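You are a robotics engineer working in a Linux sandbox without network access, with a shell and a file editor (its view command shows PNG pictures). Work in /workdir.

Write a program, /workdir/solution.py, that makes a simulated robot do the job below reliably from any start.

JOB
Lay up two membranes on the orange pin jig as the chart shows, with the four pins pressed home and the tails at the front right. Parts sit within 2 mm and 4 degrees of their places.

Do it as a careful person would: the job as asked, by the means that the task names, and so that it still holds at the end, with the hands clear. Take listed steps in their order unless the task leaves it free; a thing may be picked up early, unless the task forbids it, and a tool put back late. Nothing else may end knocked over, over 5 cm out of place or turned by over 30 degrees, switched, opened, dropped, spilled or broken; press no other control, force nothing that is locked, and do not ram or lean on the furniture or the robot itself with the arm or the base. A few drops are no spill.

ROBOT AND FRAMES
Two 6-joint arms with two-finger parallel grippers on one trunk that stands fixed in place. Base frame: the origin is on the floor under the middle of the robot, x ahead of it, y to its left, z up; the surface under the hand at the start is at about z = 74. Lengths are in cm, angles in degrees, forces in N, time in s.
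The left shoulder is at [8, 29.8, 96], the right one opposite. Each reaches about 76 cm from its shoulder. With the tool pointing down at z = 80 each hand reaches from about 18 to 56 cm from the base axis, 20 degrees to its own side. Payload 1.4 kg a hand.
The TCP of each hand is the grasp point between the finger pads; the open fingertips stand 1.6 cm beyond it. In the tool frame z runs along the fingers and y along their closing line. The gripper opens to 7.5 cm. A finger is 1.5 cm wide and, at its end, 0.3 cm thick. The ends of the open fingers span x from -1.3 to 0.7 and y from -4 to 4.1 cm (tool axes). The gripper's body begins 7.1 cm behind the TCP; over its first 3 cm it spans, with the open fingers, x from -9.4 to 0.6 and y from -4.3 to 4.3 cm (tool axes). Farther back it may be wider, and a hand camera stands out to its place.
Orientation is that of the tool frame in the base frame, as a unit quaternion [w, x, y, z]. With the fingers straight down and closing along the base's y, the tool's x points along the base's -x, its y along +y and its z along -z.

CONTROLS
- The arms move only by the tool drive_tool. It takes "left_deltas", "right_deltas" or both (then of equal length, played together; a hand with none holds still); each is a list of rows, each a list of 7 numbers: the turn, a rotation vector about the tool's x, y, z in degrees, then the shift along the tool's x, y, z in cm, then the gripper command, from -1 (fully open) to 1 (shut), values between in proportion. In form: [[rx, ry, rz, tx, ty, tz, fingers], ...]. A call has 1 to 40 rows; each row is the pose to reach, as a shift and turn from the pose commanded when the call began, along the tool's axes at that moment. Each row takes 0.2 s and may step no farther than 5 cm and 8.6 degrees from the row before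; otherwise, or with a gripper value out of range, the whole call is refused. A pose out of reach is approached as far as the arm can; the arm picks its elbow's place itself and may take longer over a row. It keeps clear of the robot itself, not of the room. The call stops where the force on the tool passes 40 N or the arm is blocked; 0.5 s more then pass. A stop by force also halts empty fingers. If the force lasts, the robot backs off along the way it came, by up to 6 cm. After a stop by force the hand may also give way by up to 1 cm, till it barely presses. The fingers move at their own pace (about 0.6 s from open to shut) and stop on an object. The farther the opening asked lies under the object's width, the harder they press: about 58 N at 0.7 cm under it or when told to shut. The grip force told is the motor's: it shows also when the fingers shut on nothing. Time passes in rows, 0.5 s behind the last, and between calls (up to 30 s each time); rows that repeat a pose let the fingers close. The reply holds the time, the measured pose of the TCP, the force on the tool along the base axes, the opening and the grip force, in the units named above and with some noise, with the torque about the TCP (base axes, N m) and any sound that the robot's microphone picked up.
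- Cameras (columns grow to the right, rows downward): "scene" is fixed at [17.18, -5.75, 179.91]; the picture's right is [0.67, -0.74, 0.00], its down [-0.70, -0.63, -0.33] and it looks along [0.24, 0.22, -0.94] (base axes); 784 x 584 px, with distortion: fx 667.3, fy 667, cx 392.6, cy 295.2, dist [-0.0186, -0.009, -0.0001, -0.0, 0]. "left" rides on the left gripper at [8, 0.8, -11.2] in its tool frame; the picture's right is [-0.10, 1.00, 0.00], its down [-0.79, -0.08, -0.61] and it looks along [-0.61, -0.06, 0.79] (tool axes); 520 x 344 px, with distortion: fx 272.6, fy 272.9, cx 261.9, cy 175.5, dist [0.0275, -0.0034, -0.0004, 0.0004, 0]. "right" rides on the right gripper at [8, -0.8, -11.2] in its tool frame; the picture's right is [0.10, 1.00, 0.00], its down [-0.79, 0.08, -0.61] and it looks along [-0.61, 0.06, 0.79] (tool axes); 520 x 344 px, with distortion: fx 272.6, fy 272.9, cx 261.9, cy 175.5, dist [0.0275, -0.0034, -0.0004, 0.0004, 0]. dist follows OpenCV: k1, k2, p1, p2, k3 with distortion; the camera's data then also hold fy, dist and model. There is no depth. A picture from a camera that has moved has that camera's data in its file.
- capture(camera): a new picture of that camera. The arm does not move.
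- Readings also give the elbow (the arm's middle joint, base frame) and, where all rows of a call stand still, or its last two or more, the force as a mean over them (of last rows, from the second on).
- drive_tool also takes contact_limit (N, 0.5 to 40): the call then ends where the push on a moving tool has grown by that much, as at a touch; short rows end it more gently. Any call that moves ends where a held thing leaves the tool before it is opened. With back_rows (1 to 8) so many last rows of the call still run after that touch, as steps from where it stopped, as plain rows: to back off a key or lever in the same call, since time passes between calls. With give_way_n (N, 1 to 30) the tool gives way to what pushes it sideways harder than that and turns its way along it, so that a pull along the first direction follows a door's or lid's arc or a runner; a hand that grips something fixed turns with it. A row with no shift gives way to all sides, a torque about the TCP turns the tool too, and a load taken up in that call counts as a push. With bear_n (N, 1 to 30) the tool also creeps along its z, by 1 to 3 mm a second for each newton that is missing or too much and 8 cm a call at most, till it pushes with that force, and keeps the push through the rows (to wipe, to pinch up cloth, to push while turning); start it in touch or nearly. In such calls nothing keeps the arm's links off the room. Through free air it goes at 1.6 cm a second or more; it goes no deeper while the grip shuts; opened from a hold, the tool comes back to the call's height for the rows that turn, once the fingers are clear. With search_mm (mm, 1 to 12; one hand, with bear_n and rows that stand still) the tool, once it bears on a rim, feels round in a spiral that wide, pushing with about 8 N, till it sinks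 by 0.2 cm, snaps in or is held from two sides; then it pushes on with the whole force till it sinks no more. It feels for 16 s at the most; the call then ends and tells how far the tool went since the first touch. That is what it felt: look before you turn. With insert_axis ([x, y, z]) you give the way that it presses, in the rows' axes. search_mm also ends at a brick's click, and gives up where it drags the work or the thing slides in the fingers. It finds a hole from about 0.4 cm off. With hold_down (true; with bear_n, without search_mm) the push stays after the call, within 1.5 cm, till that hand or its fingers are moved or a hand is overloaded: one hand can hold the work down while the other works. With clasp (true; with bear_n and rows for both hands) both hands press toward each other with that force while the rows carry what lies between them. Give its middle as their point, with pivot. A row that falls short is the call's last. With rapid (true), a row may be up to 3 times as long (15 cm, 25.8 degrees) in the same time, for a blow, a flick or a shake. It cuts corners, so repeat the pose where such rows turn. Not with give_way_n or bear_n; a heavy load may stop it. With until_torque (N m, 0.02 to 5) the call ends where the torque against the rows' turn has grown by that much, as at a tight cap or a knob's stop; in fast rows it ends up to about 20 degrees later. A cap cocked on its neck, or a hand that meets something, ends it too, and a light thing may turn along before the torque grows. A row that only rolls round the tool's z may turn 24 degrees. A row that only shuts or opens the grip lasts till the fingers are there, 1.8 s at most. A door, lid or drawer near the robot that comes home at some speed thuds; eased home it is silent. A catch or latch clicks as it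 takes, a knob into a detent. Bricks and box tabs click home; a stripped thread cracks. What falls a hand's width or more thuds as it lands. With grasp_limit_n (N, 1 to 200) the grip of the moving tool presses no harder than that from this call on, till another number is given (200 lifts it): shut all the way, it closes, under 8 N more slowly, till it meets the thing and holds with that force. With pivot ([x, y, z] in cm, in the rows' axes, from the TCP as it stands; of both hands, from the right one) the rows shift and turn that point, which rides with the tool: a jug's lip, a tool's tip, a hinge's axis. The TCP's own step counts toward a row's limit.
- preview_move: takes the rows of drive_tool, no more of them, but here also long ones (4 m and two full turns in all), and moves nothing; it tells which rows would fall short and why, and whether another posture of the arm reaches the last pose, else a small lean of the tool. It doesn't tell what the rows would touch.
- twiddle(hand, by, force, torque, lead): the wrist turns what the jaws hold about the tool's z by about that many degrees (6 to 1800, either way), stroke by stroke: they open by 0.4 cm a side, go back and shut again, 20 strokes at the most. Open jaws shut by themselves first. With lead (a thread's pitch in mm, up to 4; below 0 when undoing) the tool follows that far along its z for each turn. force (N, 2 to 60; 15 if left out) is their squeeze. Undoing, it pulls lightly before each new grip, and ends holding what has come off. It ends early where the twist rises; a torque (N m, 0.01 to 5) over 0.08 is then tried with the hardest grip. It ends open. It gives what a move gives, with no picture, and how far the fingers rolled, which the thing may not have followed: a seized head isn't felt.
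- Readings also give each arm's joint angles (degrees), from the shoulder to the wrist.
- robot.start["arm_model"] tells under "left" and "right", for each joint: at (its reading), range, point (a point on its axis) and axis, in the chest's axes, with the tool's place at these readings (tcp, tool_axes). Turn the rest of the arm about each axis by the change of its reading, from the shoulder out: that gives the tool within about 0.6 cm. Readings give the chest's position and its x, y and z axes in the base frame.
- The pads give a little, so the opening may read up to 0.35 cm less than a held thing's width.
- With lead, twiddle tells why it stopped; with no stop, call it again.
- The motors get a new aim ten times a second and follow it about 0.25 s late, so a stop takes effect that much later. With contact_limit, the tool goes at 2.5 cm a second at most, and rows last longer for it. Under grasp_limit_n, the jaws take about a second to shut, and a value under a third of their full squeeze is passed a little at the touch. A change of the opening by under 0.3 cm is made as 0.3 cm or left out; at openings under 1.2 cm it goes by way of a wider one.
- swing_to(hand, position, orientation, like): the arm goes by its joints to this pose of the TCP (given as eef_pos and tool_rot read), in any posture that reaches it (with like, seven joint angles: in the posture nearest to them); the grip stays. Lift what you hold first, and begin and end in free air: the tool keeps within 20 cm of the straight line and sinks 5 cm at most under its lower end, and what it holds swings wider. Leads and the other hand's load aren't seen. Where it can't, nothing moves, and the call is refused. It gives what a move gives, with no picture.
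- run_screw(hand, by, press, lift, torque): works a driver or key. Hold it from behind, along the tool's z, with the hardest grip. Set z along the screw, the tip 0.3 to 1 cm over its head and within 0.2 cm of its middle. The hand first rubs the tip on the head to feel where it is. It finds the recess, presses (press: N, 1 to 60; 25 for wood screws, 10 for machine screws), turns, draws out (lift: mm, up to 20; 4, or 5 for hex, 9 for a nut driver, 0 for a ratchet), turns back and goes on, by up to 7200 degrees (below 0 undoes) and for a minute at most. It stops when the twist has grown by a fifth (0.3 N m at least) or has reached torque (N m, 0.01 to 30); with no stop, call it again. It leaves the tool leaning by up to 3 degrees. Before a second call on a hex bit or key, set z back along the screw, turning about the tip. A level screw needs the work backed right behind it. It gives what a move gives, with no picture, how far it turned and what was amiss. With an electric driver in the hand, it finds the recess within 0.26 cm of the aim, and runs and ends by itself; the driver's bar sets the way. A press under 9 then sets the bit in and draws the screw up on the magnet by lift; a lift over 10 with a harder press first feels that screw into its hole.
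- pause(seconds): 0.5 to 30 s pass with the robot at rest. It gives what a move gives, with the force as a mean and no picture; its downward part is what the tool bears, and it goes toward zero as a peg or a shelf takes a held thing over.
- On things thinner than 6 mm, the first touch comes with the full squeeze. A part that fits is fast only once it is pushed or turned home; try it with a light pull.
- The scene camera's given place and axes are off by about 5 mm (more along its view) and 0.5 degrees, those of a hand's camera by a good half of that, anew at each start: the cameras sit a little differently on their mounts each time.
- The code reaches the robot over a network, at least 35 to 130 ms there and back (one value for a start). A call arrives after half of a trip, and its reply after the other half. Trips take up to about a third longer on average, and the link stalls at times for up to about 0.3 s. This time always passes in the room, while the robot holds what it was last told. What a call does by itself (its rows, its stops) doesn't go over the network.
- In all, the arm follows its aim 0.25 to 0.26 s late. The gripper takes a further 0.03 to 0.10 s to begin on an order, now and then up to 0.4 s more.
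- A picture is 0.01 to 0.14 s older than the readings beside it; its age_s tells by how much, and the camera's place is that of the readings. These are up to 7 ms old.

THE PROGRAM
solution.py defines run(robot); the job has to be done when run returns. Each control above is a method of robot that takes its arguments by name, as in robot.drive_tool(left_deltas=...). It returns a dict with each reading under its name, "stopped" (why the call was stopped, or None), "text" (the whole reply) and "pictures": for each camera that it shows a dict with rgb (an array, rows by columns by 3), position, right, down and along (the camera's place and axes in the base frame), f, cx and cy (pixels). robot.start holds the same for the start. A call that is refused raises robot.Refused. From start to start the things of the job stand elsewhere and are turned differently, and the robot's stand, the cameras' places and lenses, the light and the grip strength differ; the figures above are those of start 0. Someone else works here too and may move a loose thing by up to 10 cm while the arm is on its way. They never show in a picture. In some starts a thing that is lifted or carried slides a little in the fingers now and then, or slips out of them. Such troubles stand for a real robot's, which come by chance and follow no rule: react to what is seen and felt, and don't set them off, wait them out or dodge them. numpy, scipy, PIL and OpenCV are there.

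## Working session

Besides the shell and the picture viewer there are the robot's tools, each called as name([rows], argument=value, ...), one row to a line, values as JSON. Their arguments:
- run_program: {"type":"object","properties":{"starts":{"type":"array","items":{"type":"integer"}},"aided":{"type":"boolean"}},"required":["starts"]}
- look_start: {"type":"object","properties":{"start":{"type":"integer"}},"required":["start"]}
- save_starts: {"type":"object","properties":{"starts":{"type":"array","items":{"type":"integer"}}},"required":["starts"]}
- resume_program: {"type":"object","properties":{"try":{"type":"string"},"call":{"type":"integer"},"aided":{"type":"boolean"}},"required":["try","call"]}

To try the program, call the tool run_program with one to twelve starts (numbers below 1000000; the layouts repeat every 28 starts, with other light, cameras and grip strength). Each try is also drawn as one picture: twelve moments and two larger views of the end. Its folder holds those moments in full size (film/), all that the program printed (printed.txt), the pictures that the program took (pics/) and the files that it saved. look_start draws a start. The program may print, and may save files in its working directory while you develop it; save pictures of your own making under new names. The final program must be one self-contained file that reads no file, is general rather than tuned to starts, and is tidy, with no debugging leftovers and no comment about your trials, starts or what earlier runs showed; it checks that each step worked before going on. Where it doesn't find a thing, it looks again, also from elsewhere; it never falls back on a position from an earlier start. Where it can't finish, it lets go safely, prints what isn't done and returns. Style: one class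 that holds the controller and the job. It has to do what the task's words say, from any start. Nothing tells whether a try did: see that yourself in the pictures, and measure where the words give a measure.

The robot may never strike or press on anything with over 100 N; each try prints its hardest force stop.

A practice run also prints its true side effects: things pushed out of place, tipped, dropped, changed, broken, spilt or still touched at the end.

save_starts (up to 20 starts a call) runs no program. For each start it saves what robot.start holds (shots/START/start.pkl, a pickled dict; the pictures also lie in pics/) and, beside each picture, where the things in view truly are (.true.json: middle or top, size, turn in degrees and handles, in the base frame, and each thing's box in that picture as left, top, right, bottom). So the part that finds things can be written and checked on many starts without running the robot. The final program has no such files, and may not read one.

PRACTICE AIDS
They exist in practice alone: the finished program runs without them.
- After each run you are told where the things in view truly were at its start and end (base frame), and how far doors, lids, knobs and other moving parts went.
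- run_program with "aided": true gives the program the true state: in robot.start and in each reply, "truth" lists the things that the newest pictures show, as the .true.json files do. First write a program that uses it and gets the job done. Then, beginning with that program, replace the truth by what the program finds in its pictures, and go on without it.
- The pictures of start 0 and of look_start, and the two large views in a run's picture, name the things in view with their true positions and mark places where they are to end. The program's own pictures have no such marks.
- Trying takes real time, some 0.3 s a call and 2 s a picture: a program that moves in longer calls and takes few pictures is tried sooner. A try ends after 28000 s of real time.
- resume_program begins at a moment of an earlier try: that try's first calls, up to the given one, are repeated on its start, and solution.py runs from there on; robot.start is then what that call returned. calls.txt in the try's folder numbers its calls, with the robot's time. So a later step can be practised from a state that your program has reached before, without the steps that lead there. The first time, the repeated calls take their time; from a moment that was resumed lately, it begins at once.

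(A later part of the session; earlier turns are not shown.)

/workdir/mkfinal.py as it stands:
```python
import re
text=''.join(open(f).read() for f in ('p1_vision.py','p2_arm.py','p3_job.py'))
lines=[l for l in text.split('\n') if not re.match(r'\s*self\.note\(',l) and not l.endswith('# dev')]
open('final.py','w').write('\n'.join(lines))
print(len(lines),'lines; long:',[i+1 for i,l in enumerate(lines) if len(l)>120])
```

```bash
cd /workdir && awk '$1>=196 && $1<=310 || $2>=196 && $2<=310 && $1=="#"' runs/078_start1136/out.txt | grep -v "measure .* jig fit\| low " | cut -c1-200 | grep -v "measure" | head -70; awk '$1>=276' runs/078_start1177/out.txt | grep -v "measure"| cut -c1-160 | head -50
```

```text
199 laid white fit 0.94 [ 0.03 -0.07  0.04] inf None 
199 film plan white right 0 (0, 0.85, 180, 20, 0, False) False 2.0
   # 205 drive_tool ["right hand out of reach, approached as far as the arm can: row 2 (row 2: the arm would meet the robot's body; short by 1.4 cm and 0.0 degrees)"]
   # 207 drive_tool ["right hand out of reach, approached as far as the arm can: row 1 (row 1: the arm would meet the robot's body; short by 1.4 cm and 1.0 degrees)"]
208 approached 3 1.34 0.12 [ 0.08 -0.46 -0.63] True [-0.4, -1.2, 3.1]
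208 film plan white right 0 (0, 0.85, 180, 28, 0, False) False 2.8
217 approached 3 -0.10 0.12 [-0.02  0.03 -0.27] False [1.1, -0.8, 0.9]
219 load white fit 0.99 [1.   0.98 1.   0.  ] [0.04 0.   0.01] [ 0.06 -0.05  0.11]
224 load white fit 1.00 [1.   0.99 1.   0.  ] [ 0. -0. -0.] [ 0.03 -0.02  0.02]
224 holes [0.09 0.3  5.35 0.09 0.25 5.31]
226 load white fit 0.99 [1.   0.98 1.   0.  ] [-0.  0. -0.] [0.   0.04 0.  ]
226 holes [0.16 0.07 2.82 0.16 0.07 2.78]
228 load white fit 0.99 [1.   0.98 1.   0.  ] [ 0. -0.  0.] [-0.03 -0.01  0.  ]
228 holes [-0.07 -0.01  2.6  -0.07  0.05  2.62]
230 load white fit 0.97 [0.98 0.98 0.91 0.  ] [0.01 0.   0.  ] [ 0.04  0.04 -0.02]
230 holes [-0.   -0.03  1.34 -0.   -0.05  1.31]
235 laid white fit 0.94 [ 0.03 -0.08 -0.01] inf None 
235 film plan clear right 0 (0, 0.85, 180, 10, 0, False) False 1.0
241 approached 2 0.16 0.20 [ 0.27  0.28 -0.39] False [-0.5, -0.7, 2.5]
243 load clear fit 0.91 [1.   0.87 1.   0.  ] [-0.02  0.01  0.03] [-0.35  0.07 -0.12]
248 load clear fit 0.90 [1.   0.84 1.   0.  ] [ 0.   -0.    0.01] [-0.08  0.04 -0.01]
248 holes [ 0.66 -0.19  5.45  0.66 -0.19  5.59]
250 load clear fit 0.92 [1.   0.88 1.   0.  ] [0.01 0.   0.01] [ 0.26 -0.1  -0.03]
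250 holes [0.05 0.32 3.07 0.05 0.27 2.84]
252 load clear fit 0.93 [1.  0.9 1.  0. ] [-0.01 -0.   -0.01] [-0.06  0.01  0.01]
252 holes [-0.04  0.14  2.54 -0.04  0.16  2.53]
254 load clear fit 0.88 [0.98 0.88 0.65 0.  ] [ 0.01 -0.    0.02] [ 0.19  0.55 -0.02]
254 holes [-0.   -0.09  1.15 -0.   -0.06  1.13]
259 laid clear fit 0.71 [ 0.19 -0.12  0.16] 1.61 None 
259 film plan clear left 1 (-5, 0.85, 180, 0, -5, False) False 6.2
265 approached 2 -0.03 0.11 [-0.1   0.08 -0.4 ] False [0.4, -0.9, 2.4]
267 load clear fit 0.95 [1.   0.92 1.   0.  ] [ 0.07 -0.06  0.04] [ 0.77 -0.11 -0.54]
273 load clear fit 0.94 [0.96 0.92 1.   0.  ] [ 0.01  0.08 -0.06] [ 8.78 -0.66  1.07]
273 holes [0.34 0.3  5.95 0.34 0.41 5.76]
275 load clear fit 0.91 [1.   0.85 1.   0.  ] [0.01 0.01 0.03] [ 0.33 -0.09 -0.02]
275 holes [0.25 0.06 2.66 0.25 0.13 2.73]
277 load clear fit 0.97 [1.   0.95 1.   0.  ] [-0.01 -0.01 -0.03] [-0.04  0.08  0.  ]
277 holes [ 0.15 -0.02  2.62  0.15 -0.06  2.64]
279 load clear fit 0.92 [0.96 0.89 1.   0.  ] [-0.01 -0.02 -0.02] [ 0.19  0.01 -0.17]
279 holes [ 0.05 -0.03  1.93  0.05 -0.13  2.02]
281 load clear fit 0.91 [0.93 0.88 1.   0.  ] [ 0.   -0.    0.01] [ 0.11 -0.05  0.02]
281 holes [ 0.04 -0.06  1.92  0.03 -0.04  2.18]
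283 load clear fit 0.92 [0.93 0.91 1.   0.  ] [0. 0. 0.] [-0.01 -0.02  0.01]
283 holes [ 0.05 -0.05  1.91  0.04 -0.02  2.14]
285 load clear fit 0.96 [1.   0.93 1.   0.  ] [-0.02  0.01 -0.06] [-0.72  0.37  0.12]
285 holes [-0.16 -0.1   2.99 -0.16 -0.1   2.69]
287 load clear fit 0.93 [1.   0.89 1.   0.  ] [0.02 0.02 0.11] [ 0.5  -0.57  0.11]
287 holes [-0.09  0.1   1.98 -0.09  0.15  1.98]
289 load clear fit 0.92 [1.   0.88 1.   0.  ] [-0.    0.    0.01] [ 0.1  -0.12  0.02]
289 holes [-0.08  0.09  1.96 -0.09  0.15  2.02]
291 load clear fit 0.93 [1.   0.89 1.   0.  ] [0. 0. 0.] [-0.01 -0.01 -0.  ]
291 holes [-0.07  0.08  1.97 -0.07  0.14  2.01]
293 load clear fit 0.87 [1.  0.8 1.  0. ] [-0.01 -0.   -0.04] [-0.42  0.3  -0.05]
293 holes [ 0.09 -0.05  3.33  0.09 -0.11  3.25]
295 load clear fit 0.86 [1.   0.78 1.   0.  ] [ 0. -0.  0.] [ 0.12 -0.05 -0.04]
295 holes [ 0.06 -0.1   3.11  0.06 -0.14  3.06]
297 load clear fit 0.91 [1.   0.85 1.   0.  ] [0.01 0.01 0.03] [ 0.04 -0.16  0.12]
297 holes [0.15 0.05 1.92 0.15 0.05 2.07]
299 load clear fit 0.94 [0.93 0.93 1.   0.  ] [ 0.   -0.    0.02] [ 0.24 -0.19  0.03]
299 holes [0.14 0.02 1.92 0.14 0.1  2.21]
301 load clear fit 0.92 [0.93 0.91 1.   0.  ] [0. 0. 0.] [ 0.02  0.02 -0.02]
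301 holes [0.14 0.03 1.94 0.14 0.11 2.22]
303 load clear fit 0.92 [1.   0.88 1.   0.  ] [-0.01 -0.01 -0.05] [-0.31  0.36 -0.04]
303 holes [-0.22 -0.05  2.96 -0.22 -0.13  2.72]
305 load clear fit 0.88 [0.96 0.82 1.   0.  ] [0.   0.   0.03] [ 0.24 -0.22  0.03]
305 holes [-0.09  0.11  2.06 -0.09  0.08  1.96]
307 load clear fit 0.94 [1.   0.91 1.   0.  ] [0. 0. 0.] [0.03 0.06 0.02]
307 holes [-0.09  0.07  1.96 -0.09  0.11  1.94]
309 load clear fit 0.91 [1.   0.85 1.   0.  ] [-0. -0. -0.] [ 0.11 -0.06  0.  ]
309 holes [-0.09  0.06  1.93 -0.09  0.14  1.97]
282 approached 3 -0.16 0.10 [ 0.3  -0.02  0.07] False [1.3, -0.2, -1.1]
284 load clear fit 1.00 [1. 1. 1. 0.] [ 0.04 -0.04 -0.01] [ 0.04  0.31 -0.4 ]
289 load clear fit 0.84 [0.62 0.89 1.   0.  ] [ 0.01 -0.01 -0.05] [-0.77  0.49 -0.04]
289 holes [ 0.21 -0.7   6.26  0.2  -0.82  5.83]
291 load clear fit 0.87 [0.97 0.8  1.   0.  ] [-0.01 -0.    0.15] [ 0.35 -1.11  0.  ]
291 holes [-0.02  0.06  2.3  -0.03  0.02  2.61]
293 load clear fit 0.85 [1.   0.76 1.   0.  ] [ 0.   -0.    0.03] [ 0.1  -0.22 -0.01]
293 holes [ 0.06 -0.02  1.63  0.06 -0.09  1.92]
293 low 1.47 [0.9, 0.2, 2.6]
295 load clear fit 0.82 [1.   0.72 1.   0.  ] [0. 0. 0.] [-0.04 -0.08  0.05]
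295 holes [ 0.12 -0.    1.64  0.12 -0.1   1.83]
295 low 1.47 [-5.6, 2.1, 3.1]
297 load clear fit 0.83 [1.   0.73 1.   0.  ] [-0.  0. -0.] [-0.17  0.01  0.  ]
297 holes [ 0.09 -0.01  1.6   0.09 -0.07  1.84]
297 low 1.47 [8.0, -0.4, 3.0]
299 load clear fit 0.86 [0.83 0.84 1.   0.  ] [-0.    0.01 -0.11] [ 1.05  0.6  -0.04]
299 holes [-0.15  0.15  2.94 -0.16  0.27  2.66]
301 load clear fit 0.91 [1.   0.85 1.   0.  ] [ 0.   -0.    0.06] [-0.44 -0.32  0.  ]
301 holes [-0.09  0.01  2.88 -0.1   0.11  2.63]
303 load clear fit 0.86 [1.   0.77 1.   0.  ] [-0.01 -0.    0.01] [ 0.01 -0.18 -0.06]
303 holes [ 0.16 -0.04  1.85  0.15 -0.01  1.95]
303 low 1.43 [-8.8, 2.0, 2.0]
305 load clear fit 0.87 [1.   0.78 1.   0.  ] [ 0.01  0.01 -0.02] [0.1  0.18 0.1 ]
305 holes [ 0.2  -0.01  1.65  0.2  -0.09  1.71]
305 low 1.43 [-2.0, 0.6, 3.1]
307 load clear fit 0.87 [1.   0.78 1.   0.  ] [ 0.   -0.   -0.01] [0.04 0.04 0.01]
307 holes [ 0.19 -0.01  1.57  0.19 -0.07  1.69]
307 low 1.43 [-0.9, -0.9, 3.6]
312 laid clear fit 0.80 [ 0.03 -0.16 -0.04] 1.46 None 
Done: both membranes are laid up.
cpu 66
```

```bash
cd /workdir && ls && python3 mkfinal.py && wc -l final.py && grep -n "sys\b\|traceback\|self.note\|# dev\|pickle\|open(" final.py | head -20
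```

```text
__pycache__
base.py
bench.py
cast.py
chk.py
col0.pkl
col1.pkl
core.py
dev.py
dev_ok.py
devwrap.py
dig.py
e1.py
e2.py
e3.py
e4.py
e5.py
e6.py
e60.py
e61.py
e62.py
e63.py
e64.py
e7.py
ed.py
exp1.py
exp2.py
exp3.py
final.py
jam.py
kin.py
laid.pkl
loose.pkl
mk.sh
mkc.sh
mkfinal.py
mkm.sh
mkp.sh
mks.sh
mkt.sh
mock.py
mont.py
moved.py
old
old10
old11
old12
old13
old14
old15
old16
old2
old3
old4
old5
old6
old7
old8
old9
p1_vision.py
p2_arm.py
p3_job.py
pics
pinset.pkl
rep.py
replay.py
runs
shots
show.py
solution.py
stand.pkl
start0
stress.py
stress_t.py
sum.py
t1.py
t10.py
t100.py
t101.py
t102.py
t103.py
t104.py
t105.pkl
t105.py
t106.py
t107.py
t11.py
t12.py
t13.py
t14.py
t15.py
t16.py
t17.py
t18.py
t19.py
t2.py
t20.py
t21.py
t22.py
t23.py
t24.py
t25.pkl
t25.py
t26.py
t27.py
t28.py
t29.py
t3.py
t30.py
t31.py
t32.py
t33.pkl
t33.py
t34.py
t35.py
t36.py
t37.py
t38.py
t39.py
t4.py
t40.py
t41.py
t42.py
t43.py
t44.py
t5.py
t50.py
t51.py
t52.py
t53.py
t54.py
t55.py
t56.py
t57.py
t6.py
t60.py
t61.py
t62.py
t63.py
t64.py
t65.py
t66.py
t67.py
t68.py
t7.py
t70.py
t71.py
t72.py
t73.py
t74.py
t75.py
t76.py
t77.py
t78.py
t79.py
t8.py
t80.py
t9.py
t90.pkl
t90.py
t91.pkl
t91.py
t92.py
t93.py
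t94.py
t95.py
t96.py
t97.py
t98.py
t99.pkl
t99.py
vis0.py
vis1.py
1900 lines; long: []
1899 final.py
```

```bash
cd /workdir && sed -n 1,620p final.py
```

```text
"""Lay up two keypad membranes on the pin jig.

Lengths are in cm and angles in degrees.  Poses are 4 x 4 matrices.  A part's own frame lies in
its top face: x along it toward the tails, y toward the pin holes, z up.
"""
import itertools
from functools import partial
from types import SimpleNamespace

import cv2
import numpy as np
from numpy.linalg import inv, norm
from scipy import fft
from scipy.spatial.transform import Rotation

TABLE_Z = 74.0
PLATE_Z = 75.2                          # top of the jig and of the pin block
REST_Z, TROUGH_Z = 76.05, 74.5          # a film on a rib of its rest, and between two ribs
JIG_YAW, JIG_RADIUS = -90.0, 15.7       # tails to the right; the circle that the jig sweeps as it turns
HALVES = ((-1.2, -4.2), (-1.2, 4.2))    # middles of the two lay-ups on the jig
HOLES = ((-7.9, 1.3), (7.9, 1.3))       # pin holes of a film
KEYS = [(1.9 * i, 1.7 * j) for i in range(-3, 4) for j in (-1, 0, 1)]      # its dots or windows
PATCHES = ((9.6, 12, -2.5, -0.5), (-10.1, -9.3, 0.6, 1.8), (-10.1, -9.3, -2.2, -1),
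           (-4.6, -3.4, -3.8, -3.1))    # dark marks on each half: x from, to, y from, to
SOCKETS = (-5.1, -1.7, 1.7, 5.1)        # pin places along the block
LAYERS = ("green", "white", "clear")
PINS = ("pin", "fallen")                # loose pins: standing, lying
PIN_DEPTH = 1.0                         # of a pin in the block, or home in its bush
FILM_WIDTH, TAIL_WIDTH, TAIL_Y = 5.6, 1.8, -1.5
GRIP_WIDTHS = {"pin": [0.8], "block": [4.0], **dict.fromkeys(LAYERS, [FILM_WIDTH, TAIL_WIDTH])}
EXTENTS = {"jig": (-13, 13, 8.8), "block": (-7, 7, 2), "rest": (-9, 9, 11.8), "pin": (-0.4, 0.4, 0.4),
           "green": (-9, 12.8, 2.8), "white": (-9, 9, 2.8), "clear": (-9, 12.8, 2.8)}   # least x, most x, half width
SOLIDS = {"jig": [(-13, 13, -8.8, 8.8, 0)], "block": [(-7, 7, -2, 2, 0)],      # boxes: x from, to, y from, to, top
          "pin": [(-0.4, 0.4, -0.4, 0.4, 3)], "fallen": [(-1.5, 1.5, -0.4, 0.4, 0.8)],
          "rest": [(-7.5, 7.5, -11.5, 11.5, -1.55)] + [(-6.7, 6.7, y - 1.5, y + 1.5, -0.05) for y in (-9, 0, 9)],
          "white": [(-9, 9, -2.8, 2.8, 0)],
          **dict.fromkeys(("green", "clear"), [(-9, 9, -2.8, 2.8, 0), (9, 12.8, -2.4, -0.6, 0)])}
SEATED_PIN = (-0.4, 0.4, -0.4, 0.4, 2)
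RIB_PITCH = 9.0                         # of the films on a rest
OPEN = 7.5
FINGER = np.array([(0.5, 0.87, -1.6), (0.5, 0.25, 1.6), (0.5, 0, 1.6), (-0.72, 0, 1.6), (-3.19, 0, -1.8)])


# ---------------------------------------------------------------- poses

def pose(rotation=None, position=(0, 0, 0)):
    matrix = np.eye(4)
    if rotation is not None:
        matrix[:3, :3] = rotation
    matrix[:3, 3] = position
    return matrix


def shift(x=0.0, y=0.0, z=0.0):
    return pose(None, (x, y, z))


def turn(x=0.0, y=0.0, z=0.0):
    """The pose turned by this rotation vector."""
    return pose(cv2.Rodrigues(np.radians([x, y, z]))[0])


def level(x, y, z, yaw):
    return shift(x, y, z) @ turn(z=yaw)


def rotation_vector(matrix):
    return Rotation.from_matrix(matrix[:3, :3]).as_rotvec(degrees=True)


def yaw_of(matrix):
    return float(np.degrees(np.arctan2(matrix[1, 0], matrix[0, 0])))


def tilt_of(matrix):
    return float(np.degrees(np.arccos(np.clip(matrix[2, 2], -1, 1))))


def wrap(angle):
    return (angle + 180) % 360 - 180


def apply(matrix, points):
    return np.asarray(points, float) @ matrix[:3, :3].T + matrix[:3, 3]


def upright(matrix):
    """The nearest proper rotation."""
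    left, _, right = np.linalg.svd(matrix)
    return left @ right


def footprint(kind, margin=0.0):
    """The corners of a part."""
    low, high, half = np.array(EXTENTS[kind]) + (-margin, margin, margin)
    return np.array([(low, -half, 0), (high, -half, 0), (high, half, 0), (low, half, 0)])


def beyond(kind, points):
    """How far points (x, y, ... in a part's frame) lie outside that part's outline."""
    low, high, half = EXTENTS[kind]
    return np.max([low - points[0], points[0] - high, abs(points[1]) - half], axis=0)


def covers(kind, points, margin=0.0):
    """Whether such points lie over or under the part."""
    return beyond(kind, points) < margin


def distance(first, second):
    """How far apart two poses are, seen from above."""
    return float(norm(first[:2, 3] - second[:2, 3]))


def flattened(frame, height=None):
    return level(*frame[:2, 3], frame[2, 3] if height is None else height, yaw_of(frame))


def laid_pose(kind, index):
    """Where a film belongs on a half, in the jig's frame."""
    return shift(*HALVES[index], 0.08 * (LAYERS.index(kind) + 1))


def holes_off(frame):
    """How far the holes of a film at this pose, in the frame of its place, lie beside and above their bushes."""
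    holes = np.c_[HOLES, (0, 0)]
    miss = apply(frame, holes) - holes
    return SimpleNamespace(aside=norm(miss[:, :2], axis=1).max(), lower=miss[:, 2].min(), upper=miss[:, 2].max())


def pushed_jig(frame, spot, way):
    """Where the jig comes to lie when a spot of it is pushed along `way`."""
    step = way / 4
    for _ in range(4):
        sideways = frame[:2, :2] @ (-spot[1, 3], spot[0, 3])
        spin = sideways @ step / ((0.9 * JIG_RADIUS) ** 2 + sideways @ sideways)
        frame = shift(*(step - spin * sideways)) @ frame @ turn(z=np.degrees(spin))
    return frame


# ---------------------------------------------------------------- edge models of the parts
# A model is a table of edge points: x, y, z, the level normal toward the brighter side, and a group.

OUTLINE, DOTS, MARKS, LAID = 0, 1, 2, 3


def circle_edges(x, y, radius, bright, group, count=6):
    angle = (np.arange(count) + 0.5) * 2 * np.pi / count
    out = np.c_[np.cos(angle), np.sin(angle)]
    return np.c_[[x, y] + radius * out, np.zeros(count), -out if bright else out, np.full(count, group)]


def line_edges(start, end, group, step=0.6):
    """An edge that has its brighter side on the left."""
    start, end = np.array(start, float), np.array(end, float)
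    length = norm(end - start)
    count = max(2, round(length / step))
    along = (end - start) / length
    points = start + np.outer((np.arange(count) + 0.5) / count, end - start)
    return np.c_[points, np.tile([0, -along[1], along[0], group], (count, 1))]


def box_edges(x0, x1, y0, y1, bright, group, step=0.6):
    corners = [(x0, y0), (x1, y0), (x1, y1), (x0, y1)][::1 if bright else -1]
    return np.vstack([line_edges(corners[i - 1], corners[i], group, step) for i in range(4)])


def dot_edges(x, y, radius, bright):
    return np.vstack([circle_edges(x + along, y + across, radius, bright, DOTS) for along, across in KEYS])


def film_model(kind):
    """The outline, dots and holes of a film; the white one has windows for dots, and no tail."""
    sides = [((-8.7, -2.8), (8.3, -2.8)), ((8.7, 2.8), (-8.7, 2.8)), ((-9, 2.5), (-9, -2.5))]
    if kind == "white":
        sides += [((9, -2.3), (9, 2.5))]
    else:
        sides += [((9, -0.4), (9, 2.5)), ((9.2, -2.4), (12.7, -2.4)), ((12.7, -0.6), (9.2, -0.6)),
                  ((12.8, -2.3), (12.8, -0.7))]
    parts = [line_edges(a, b, OUTLINE) for a, b in sides]
    parts += [dot_edges(0, 0, 0.4, False) if kind == "white" else dot_edges(0, 0, 0.27, True)]
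    parts += [circle_edges(x, y, 0.6, False, MARKS, 16) for x, y in HOLES]
    return np.vstack(parts)


def jig_model():
    """The jig's outline between its notches, and the dots and marks of both halves."""
    parts = [line_edges((-12.5, -8.8), (12.5, -8.8), OUTLINE), line_edges((12.5, 8.8), (-12.5, 8.8), OUTLINE)]
    for low, high in ((-8.4, -4.4), (-1.3, 4.0), (7.1, 8.4)):
        parts += [line_edges((13, low), (13, high), OUTLINE, 0.4), line_edges((-13, high), (-13, low), OUTLINE, 0.4)]
    for x, y in HALVES:
        parts += [dot_edges(x, y, 0.23, False)]
        parts += [box_edges(x + x0, x + x1, y + y0, y + y1, False, MARKS, 0.35) for x0, x1, y0, y1 in PATCHES]
    return np.vstack(parts)


def block_models(eye):
    """The block as seen from `eye`: each side that faces it may show best at its top or at its foot."""
    def toward(edges):
        return ((eye[:2] - edges[:, :2]) * edges[:, 3:5]).sum(1) / norm(eye[:2] - edges[:, :2], axis=1)

    top, rims = MODELS["block"], np.vstack([circle_edges(x, 0, 0.45, False, DOTS, 16) for x in SOCKETS])
    end, side = ((toward(top) < 0) & (abs(top[:, axis]) > 0.5) for axis in (3, 4))
    return [np.vstack([top + np.outer(low, (0, 0, TABLE_Z - PLATE_Z, 0, 0, 0)), rims[toward(rims) > 0.3]])
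            for low in (0 * end, end, side, end | side)]


def laid_edges(kind, index):
    """The outline and dots of a film that is laid on a half of the jig."""
    model = MODELS[kind][(MODELS[kind][:, 5] != MARKS) & (MODELS[kind][:, 0] < 9.1)]
    return np.c_[apply(laid_pose(kind, index), model[:, :3]), model[:, 3:5], np.full(len(model), LAID)]


MODELS = {"jig": jig_model(), "block": box_edges(-7, 7, -2, 2, True, OUTLINE, 0.35),
          **{kind: film_model(kind) for kind in LAYERS}}


# ---------------------------------------------------------------- pictures

BRIGHTNESS = np.float32([0.2, 0.7, 0.1])
OVEREXPOSED = 240   # from this level on, a colour says little
TINTED = 1.13       # the least ratio of two colours in a film's tail
WHITE_FIT = 0.7     # the least fit of a white film; much of its model fits the clear film too


def make_view(picture):
    """A picture with its lens, its camera's pose as read, and its colour gradients."""
    rgb = np.asarray(picture["rgb"])[..., :3].astype(np.float32)
    smooth = cv2.GaussianBlur(rgb, (0, 0), 0.7)
    grey = smooth @ BRIGHTNESS
    scale = 1 / (8 * (cv2.GaussianBlur(grey, (0, 0), 3)[..., None] + 25))
    axes = np.array([picture["right"], picture["down"], picture["along"]], float).T
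    dist = np.zeros(5) if picture.get("dist") is None else np.array(picture["dist"], float)
    return SimpleNamespace(
        rgb=rgb, grey=grey, pose=pose(upright(axes), picture["position"]), dist=dist,
        focal=np.array([picture["f"], picture.get("fy", picture["f"])]),
        centre=np.array([picture["cx"], picture["cy"]]), hidden=np.zeros(grey.shape, np.uint8),
        gradients=(cv2.Sobel(smooth, -1, 1, 0) * scale, cv2.Sobel(smooth, -1, 0, 1) * scale))


def project(view, points):
    """Pixels of points that are given in the camera's frame."""
    depth = np.maximum(points[..., 2], 0.1)
    x, y = np.clip(points[..., 0] / depth, -1.8, 1.8), np.clip(points[..., 1] / depth, -1.8, 1.8)
    k1, k2, p1, p2, _ = view.dist
    r2 = x * x + y * y
    gain = 1 + r2 * (k1 + k2 * r2)
    bent = np.stack([x * gain + 2 * p1 * x * y + p2 * (r2 + 2 * x * x),
                     y * gain + 2 * p2 * x * y + p1 * (r2 + 2 * y * y)], -1)
    return bent * view.focal + view.centre


def sample(image, pixels):
    pixels = np.asarray(pixels, np.float32)
    grid = pixels if pixels.ndim == 3 else pixels[None]
    values = cv2.remap(image, grid[..., 0], grid[..., 1], cv2.INTER_LINEAR, borderMode=cv2.BORDER_REPLICATE)
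    return values if pixels.ndim == 3 else values[0]


def in_sight(view, pixels, margin=2):
    rows, columns = view.grey.shape
    inside = ((pixels >= margin) & (pixels <= (columns - 1 - margin, rows - 1 - margin))).all(-1)
    return inside & (sample(view.hidden, pixels) == 0)


def hide(view, frame, points, margin=3):
    """Mark the outline of these points (of a frame given in the camera's) as hidden."""
    hull = cv2.convexHull(np.round(project(view, apply(frame, points))).astype(np.int32))
    cv2.fillConvexPoly(view.hidden, hull, 255)
    cv2.polylines(view.hidden, [hull], True, 255, 2 * margin + 1)


def hide_fingers(view, tool, width):
    for side in (-1, 1):
        for piece in (((0.5, 0, 1.6), (0.5, 0.25, 1.6), (-0.6, 0, 1.6), (0.5, 0.85, -1.6), (-9.4, 0, -7.1)),
                      ((0.5, 0, -1.6), (0.5, 0.85, -1.6), (0.5, 2.4, -5), (0.5, 2.7, -6.3), (0.5, 2.4, -9),
                       (-9.4, 0, -7.1))):
            hide(view, tool, [(x, side * (width / 2 + y), z) for x, y, z in piece])
    hide(view, tool, [(0.5, y, z) for y in (-4.5, 4.5) for z in (-6.3, -9.5)])


def hide_edges(view, frame, kind):
    """Mark the outline of a part as hidden, and the windows and holes of a white film."""
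    cv2.polylines(view.hidden, [np.round(project(view, apply(frame, footprint(kind)))).astype(np.int32)], True, 255, 4)
    for spots, radius in ((KEYS, 0.5), (HOLES, 0.7)) if kind == "white" else ():
        for x, y in spots:
            hide(view, frame, circle_edges(x, y, radius, False, MARKS, 12)[:, :3], 0)


def plane_pixels(view, plane, half, density):
    """Pixels of a square grid in a plane (given in the camera's frame)."""
    xs, ys = (np.arange(-round(h * density), round(h * density) + 1) / density for h in half)
    x, y = np.meshgrid(xs, ys)
    return project(view, apply(plane, np.dstack([x, y, 0 * x])))


def colours_at(view, frame, points):
    """The colours at those of the points that can be seen."""
    pixels = project(view, apply(frame, points))
    return sample(view.rgb, pixels)[in_sight(view, pixels)] + 5


def edge_matches(view, points, across, reach, signed):
    """For each edge point: its pixel, its normal, and how far along that the picture's edge lies."""
    pixels = project(view, points)
    steps = project(view, points + 0.05 * across[0]) - pixels
    tangent = project(view, points + 0.05 * across[1]) - pixels
    normal = tangent[:, ::-1] * (1, -1) / (norm(tangent, axis=1)[:, None] + 1e-9)
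    per_cm = (steps * normal).sum(1) / 0.05
    normal *= np.sign(per_cm)[:, None]
    span = np.maximum(reach * abs(per_cm), 2.0)
    places = np.linspace(-1, 1, 25)
    line = pixels[:, None] + (span[:, None] * places)[..., None] * normal[:, None]
    right, down = (sample(gradient, line) for gradient in view.gradients)
    change = right * normal[:, :1, None] + down * normal[:, 1:, None]
    rise = np.sqrt((change ** 2).mean(-1)) * np.where(signed[:, None], np.sign(change @ BRIGHTNESS), 1)
    middle, steepest = rise[:, 1:-1], np.sqrt((right ** 2 + down ** 2).mean(-1))[:, 1:-1]
    peak = (middle >= rise[:, :-2]) & (middle > rise[:, 2:]) & (middle > 0.7 * steepest)
    merit = peak * np.sqrt(np.maximum(middle, 0)) * np.exp(-places[1:-1] ** 2)
    best, rows = merit.argmax(1), np.arange(len(points))
    before, at, after = rise[rows, best], rise[rows, best + 1], rise[rows, best + 2]
    fine = (after - before) / np.maximum(2 * (2 * at - before - after), 1e-9)
    offset = (places[best + 1] + np.clip(fine, -0.5, 0.5) * (places[1] - places[0])) * span
    strength = np.where(peak[rows, best], at, 0)
    return pixels, normal, offset, strength, span


def track(view, frame, model, doubt=(1.5, 1.5, 5, 1, 1, 0.5), signed=True):
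    """Fit a model's pose (in the camera's frame) to the edges near it.

    `doubt` tells how far the given pose may be off: three turns, then three shifts.  Unless
    `signed`, either side of an outline or dot may be the brighter one."""
    points, outward, groups = model[:, :3], np.c_[model[:, 3:5], np.zeros(len(model))], model[:, 5]
< truncated lines 334-365 >
... best_fit(fits):
    return max(filter(None, fits), key=lambda fit: fit.score, default=None)


def search(view, planes, kind, model, radius, yaws, signed, count=8, density=4):
    """The best few rough poses of a part in these planes, within `radius` (x, y) of their origins."""
    power = 1 if signed else 2          # as complex numbers, opposite gradients have the same square
    half = np.array(radius, float) + norm(model[:, :2], axis=1).max() + 1
    middle = np.round(half * density).astype(int)
    shape = [fft.next_fast_len(2 * n + 1) for n in middle[::-1]]
    low = middle - np.round(np.array(radius) * density).astype(int)
    window = (slice(low[1], 2 * middle[1] - low[1] + 1), slice(low[0], 2 * middle[0] - low[0] + 1))
    waves = np.add.outer(fft.fftfreq(shape[0]) ** 2, fft.fftfreq(shape[1]) ** 2)
    blur = np.exp(-2 * (np.pi * 0.7) ** 2 * waves).astype(np.float32) / len(model)
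    templates = []
    for spin in np.exp(1j * np.radians(yaws)):
        places = (model[:, 0] + 1j * model[:, 1]) * spin * density
        template = np.zeros(shape, np.complex64)
        np.add.at(template, (np.round(places.imag).astype(int), np.round(places.real).astype(int)),
                  ((model[:, 3] + 1j * model[:, 4]) * spin) ** power)
        templates.append(blur * np.conj(fft.fft2(template)))
    results = []
    for plane in planes:
        pixels = plane_pixels(view, plane, middle / density, 2 * density)
        grey = cv2.GaussianBlur(np.log(sample(view.grey, pixels) + 25), (0, 0), 1.2)[::2, ::2]
        field = (cv2.Sobel(grey, -1, 1, 0) + 1j * cv2.Sobel(grey, -1, 0, 1)) / 8
        field = field ** power / (abs(field) ** power + (0.03 / power) ** power) * in_sight(view, pixels[::2, ::2])
        spectrum = fft.fft2(field.astype(np.complex64), shape)
        scores = np.array([fft.ifft2(spectrum * template).real[window] for template in templates])
        for _ in range(2 * count):
            index, row, column = np.unravel_index(scores.argmax(), scores.shape)
            frame = plane @ level(*((low + (column, row) - middle) / density), 0, yaws[index])
            alike, gap = abs(wrap(np.array(yaws) - yaws[index])) < 15, density
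            if kind_fits(view, frame, kind):
                results.append((float(scores[index, row, column]), frame))
            else:
                alike, gap = slice(None), 3 * density
            scores[alike, max(0, row - gap):row + gap + 1, max(0, column - gap):column + gap + 1] = -1
    return [frame for _, frame in sorted(results, key=lambda result: -result[0])[:count + len(planes) // 3]]


def kind_fits(view, frame, kind):
    """Whether the colour of a fitted part is that of its kind; glare may whiten much of it."""
    if kind == "block":
        points = [(x, y, 0) for x in np.linspace(-6.4, 6.4, 9) for y in (-1.5, 1.5)]
    elif kind == "jig":
        points = [(x, y, 0) for x in np.linspace(-12, 12, 13) for y in (-8.3, 0, 8)]
    else:
        points = [(x, y, 0) for x in np.arange(-6.65, 7, 1.9) for y in (-2.45, -0.85, 0.85, 2.45)]
    red, green, blue = colours_at(view, frame, points).T
    if len(red) < 4:
        return False
    if kind == "jig":
        return np.mean((red > 1.25 * np.maximum(green, blue)) | (red > OVEREXPOSED)) > 0.3
    if kind == "block":
        return np.median(green / red) < 1.3 and np.median(red / blue) < 1.6 and np.median(green) > 80
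    return (np.percentile(green ** 2 / (red * blue), 70) > 1.45) == (kind == "green")


def tail_tint(view, frame, kind):
    """How green the tail, or how blue the tab, of a film at this pose is; not a number where it can't be seen."""
    if kind == "white":
        return np.inf
    along = (11.7, 12.1, 12.5) if kind == "clear" else (9.5, 10.5, 11.5)
    red, green, blue = colours_at(view, frame, [(x, y, 0) for x in along for y in (-2.2, -1.8, -1.3, -0.8)]).T
    return np.percentile(blue / green if kind == "clear" else green / red, 70) if len(red) > 6 else np.nan


def find(view, kind, near, radius, yaws, model, spread=0, steady=False, signed=True):
    """The best fit of a part within `radius` of a pose (base frame), or None.

    With a `spread`, planes that are tilted by so many degrees, and higher and lower ones, are tried too.
    `steady` tells that the pose stems from a picture taken close by, and deserves more trust.
    Unless `signed`, edges count whichever side is the brighter; then only a fit that scores well will do."""
    expected = inv(view.pose) @ near
    planes = [expected @ shift(z=1.4 * up) @ turn(spread * x, spread * y)
              for x, y, up in itertools.product((0, -1, 1) if spread else (0,), repeat=3)]
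    lean, height = (spread, 1.5) if spread else (1.5, 0.3 if steady else 0.6)
    doubt, fits = (lean, lean, 8, 2, 2, height), []
    for frame in search(view, planes, kind, model, radius, yaws, signed) + [expected]:
        for edges in block_models(inv(frame)[:3, 3]) if kind == "block" else [model]:
            fit = track(view, frame, edges, doubt, signed)
            fit = track(view, fit.frame, edges, doubt, signed) if fit and fit.fit > 0.3 else None
            if fit and kind_fits(view, fit.frame, kind) and (kind != "white" or fit.fit > WHITE_FIT):
                moved = inv(expected) @ fit.frame
                aside = norm(moved[:2, 3])
                fit.score -= (tilt_of(moved) / lean) ** 2 + (moved[2, 3] / height) ** 2 + 8 * (moved[0, 0] < 0)
                fit.score -= 4 * min(aside, 3) + 14 * steady * min(aside / 0.45, 1) ** 2
                fit.score -= 2.5 * spread * (kind not in LAYERS)        # the jig and the block lie level
                plausible = tilt_of(moved) < 8 + 2 * spread and tilt_of(view.pose @ fit.frame) < 33
                if plausible and (signed or fit.score > 40):
                    fits.append(fit)
    return best_fit(fits)


def find_fingers(view, width):
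    """The tool's pose in the camera's frame, as the open fingers' outlines show it; or None."""
    tips, edges = apply(view.tool, (0, 0, 1.6)), []
    for side in (-1, 1):
        corners = apply(view.tool, FINGER * (1, side, 1) + (0, side * width / 2, 0))
        for start, end, count in zip(corners, corners[1:], (12, 3, 6, 10)):
            along = end[:2] / end[2] - start[:2] / start[2]
            across = np.r_[side * along[::-1] * (1, -1) / norm(along), OUTLINE]
            points = start - tips + np.outer((np.arange(count) + 0.5) / count, end - start)
            edges.append(np.c_[points, np.tile(across, (count, 1))])
    fits = [track(view, shift(*tips) @ shift(x, y), np.vstack(edges), (0.3, 0.3, 0.5, 0.5, 0.5, 0.6), signed=False)
            for x in (0, -0.35, 0.35) for y in (0, -0.25, 0.25)]
    fit = best_fit(fits)
    return shift(*(fit.frame[:3, 3] - tips)) @ view.tool if fit and fit.fit > 0.7 else None


def unlike_ground(view):
    """For each pixel, from 0 to 1, how unlike the green table or orange jig around it is; thin lines don't count."""
    red, green, blue = np.moveaxis(np.log(cv2.GaussianBlur(view.rgb, (0, 0), 0.5) + 10), 2, 0)

    def rise(values, ground, usual):
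        weight = np.float32(ground & (view.hidden == 0))
        total, count = (cv2.GaussianBlur(image, (0, 0), 16) for image in (weight * (values - usual), weight))
        return values - usual - total / (count + 0.001)

    jig, table = red - green > 0.25, red - green < -0.14
    unlike_table = np.maximum(rise(red, table, 4.0) / 0.7, rise(red - green, table, -0.4) / 0.18)
    unlike_jig = np.minimum(rise(blue - red, jig, -1.1) / 0.23, 2.5 + 5 * rise(green, jig, 4.0))
    unlike = np.clip(np.minimum(unlike_jig, unlike_table), 0, 1)
    return cv2.morphologyEx(unlike, cv2.MORPH_OPEN, cv2.getStructuringElement(cv2.MORPH_ELLIPSE, (5, 5)))


def against_glare(view):
    """For each pixel, from 0 to 1, how much it belongs to a small orange shape in the glare of a lamp on the jig."""
    red, _, blue = np.moveaxis(np.log(cv2.GaussianBlur(view.rgb, (0, 0), 0.5) + 10), 2, 0)
    paleness = blue - red
    around = cv2.morphologyEx(paleness, cv2.MORPH_CLOSE, cv2.getStructuringElement(cv2.MORPH_ELLIPSE, (23, 23)))
    glaring = cv2.GaussianBlur(np.float32((view.rgb[..., 0] > 215) & (paleness > -0.75)), (0, 0), 10)
    return np.clip((around - paleness) / 0.25, 0, 1) * (glaring > 0.4) * (red > 4.9)


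def pin_scores(view, inner, outer, middles, axis):
    """How well pins at these middles, pointing along `axis`, fill the map `inner` and spare the map `outer`."""
    ray = middles - view.pose[:3, 3]
    ray /= norm(ray, axis=1)[:, None]
    side = np.cross(axis, ray)
    side /= norm(side, axis=1)[:, None] + 1e-9
    onward = np.cross(ray, side)
    heels = middles - 1.5 * axis - 0.4 * abs(ray @ axis)[:, None] * onward

    def mean(image, start, places):
        along, across, farther = np.array(places).T[..., None, None]
        pixels = project(view, apply(inv(view.pose), start + along * axis + across * side + farther * onward))
        return np.where(in_sight(view, pixels), sample(image, pixels), 0.3).mean(0)

    body = mean(inner, middles, [(along, across, 0) for along in (-1.4, -0.8, -0.1, 0.6) for across in (-0.3, 0, 0.3)]
                + [(1, 0, 0), (1.2, 0, 0), (1.4, 0, 0)])
    flanks = [mean(outer, middles, [(along, 0.58 * sign, 0) for along in (-1.4, -0.7, 0, 0.7)] + [(1.4, 0.4 * sign, 0)])
              for sign in (-1, 1)]
    ends = mean(outer, heels, [(0, 0, -0.15), (0, 0, -0.35)]) + mean(outer, middles, [(1.5, 0, 0.2), (1.5, 0, 0.4)])
    return body - 0.6 * np.maximum(*flanks) - 0.25 * ends


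def find_pins(view, spots, clutter):
    """The likeliest standing pin and fallen pin among these spots: for each, how well it shows and its pose.

    A pin's frame lies on the ground under its middle; a fallen pin points along x.  `clutter` masks
    marks in the picture that are not to count against a pin beside them."""
    fine = np.array(list(itertools.product(np.arange(-6, 7) / 20, np.arange(-6, 7) / 20, (0,))))

    def best(maps, spots, yaws, height):
        axes = [turn(z=yaw)[:3, 0] for yaw in yaws] if len(yaws) > 1 else [np.array([0, 0, 1])]
        scores = np.array([pin_scores(view, *maps, spots + (0, 0, height), axis) for axis in axes])
        which, where = np.unravel_index(scores.argmax(), scores.shape)
        return scores.max(), level(*spots[where], yaws[which])

    def locate(cue, ground, height, nearer=0.0, yaws=(0,), turns=(0,)):
        maps = [np.where(clutter, np.minimum(cue, most), cue) for most in (0.7, 0.2)]
        pixels = project(view, apply(inv(view.pose), spots + (0, 0, 1.4 * height)))
        values = (sample(maps[0], pixels) * in_sight(view, pixels) * (spots[..., 2] >= ground)).ravel()
        likely = np.argsort(-values)[:np.clip((values > 0.4).sum(), 1, 8000)]
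        rough = best(maps, spots.reshape(-1, 3)[likely], yaws, height)[1]
        score, frame = best(maps, rough[:3, 3] + fine, yaw_of(rough) + np.array(turns), height)
        return score, shift(*(nearer * (view.pose - frame)[:2, 3] / distance(view.pose, frame))) @ frame

    # A standing pin's foot mirrors the ground, and in glare its point is lost: both shift where it seems to be.
    unlike = unlike_ground(view)
    standing = locate(unlike, TABLE_Z, 1.5, 0.2), locate(against_glare(view), PLATE_Z, 1.5, -0.2)
    return {"pin": max(standing, key=lambda found: found[0]),
            "fallen": locate(unlike, TABLE_Z, 0.4, 0, range(0, 360, 12), np.r_[-8:9:2, 172:189:2])}


# ---------------------------------------------------------------- the arms

DOWN = turn(y=180)      # fingers straight down, the camera toward -x


def arm_geometry(model, chest):
    """Link lengths and joint ranges of one arm, from its model."""
    used = [0, 1, 3, 4, 5, 6]
    base, shoulder, elbow, wrist, _, roll = np.array(model["point"], float)[used]
    axes, reading = np.array(model["axis"], float)[used], np.array(model["at"], float)[used]
    tool = pose(upright(np.array(model["tool_axes"], float).T), model["tcp"])
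    side = np.array(model["point"], float)[5]
    centre = roll + axes[5] * ((side - roll) @ axes[5])
    upper, fore = elbow - shoulder, wrist - elbow
    bend = np.degrees(np.arccos(upper @ fore / norm(upper) / norm(fore)))
    return SimpleNamespace(
        base=np.r_[base[:2], shoulder[2]] + chest, sign=np.sign(axes[0][2]), shoulder=norm((shoulder - base)[:2]),
        upper=norm(upper), fore=norm(fore), kink=reading[2] - bend, drop=norm(centre - wrist),
        centre=apply(inv(tool), centre), ranges=np.array(model["range"], float)[used])


def wrist_pose(heading, pitch, sideways, roll):
    return turn(z=heading) @ turn(y=-pitch) @ turn(x=sideways) @ DOWN @ turn(z=roll)


def wrist_angles(arm, tool):
    """The angles that `wrist_pose` takes for this tool pose."""
    centre = apply(tool, arm.centre) - arm.base
    heading = np.degrees(np.arctan2(centre[1], centre[0]))
    local = turn(z=-heading) @ tool
    pitch, sideways = np.degrees([np.arctan2(local[0, 2], -local[2, 2]), np.arcsin(np.clip(local[1, 2], -1, 1))])
    return np.array([heading, pitch, sideways, yaw_of(wrist_pose(0, pitch, sideways, 0).T @ local)])


def joints_for(arm, tool):
    """Joint angles for a tool pose, and the slack to the nearest limit: degrees, or 3.5 a cm of reach."""
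    centre = apply(tool, arm.centre) - arm.base
    heading, pitch, sideways, roll = wrist_angles(arm, tool)
    pitch = np.radians(pitch)
    out = norm(centre[:2]) - arm.shoulder - arm.drop * np.sin(pitch)
    up = centre[2] + arm.drop * np.cos(pitch)
    cosine = (out ** 2 + up ** 2 - arm.upper ** 2 - arm.fore ** 2) / (2 * arm.upper * arm.fore)
    bend = np.arccos(np.clip(cosine, -1, 1))
    lean = np.degrees(np.arctan2(out, up) - np.arctan2(arm.fore * np.sin(bend), arm.upper + arm.fore * np.cos(bend)))
    elbow = np.degrees(bend) + arm.kink
    angles = np.array([arm.sign * heading, lean, elbow, 180 - lean - elbow - np.degrees(pitch),
                       90 - arm.sign * sideways, arm.sign * roll])
    stretch = 3.5 * (arm.upper + arm.fore - 0.2 - np.hypot(out, up))
    return angles, min(stretch, (angles - arm.ranges[:, 0]).min(), (arm.ranges[:, 1] - angles).min())


def poses_between(arm, start, end, step):
    """Tool poses along a straight line, turning the way that the wrist allows."""
    first, last = wrist_angles(arm, start), wrist_angles(arm, end)
    swing = abs(last - first) @ (0, 1, 1, 0) + abs((last - first) @ (1, 0, 0, -1))
    count = max(1, int(np.ceil(max(norm(end[:3, 3] - start[:3, 3]) / step, swing / 7))))
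    return [pose(wrist_pose(*(first + share * (last - first)))[:3, :3], (start + share * (end - start))[:3, 3])
            for share in np.arange(1, count + 1) / count]


def bearing(arm, frame):
    """The direction from the shoulder to a pose, measured in that pose's frame."""
    out = frame[:2, 3] - arm.base[:2]
    return np.degrees(np.arctan2(out[1], out[0])) - yaw_of(frame)


def grip_pose(x, z, heading, pitch=0.0, roll=0.0):
    """A tool pose whose fingertips stand at (x, 0, z) of a part.
```

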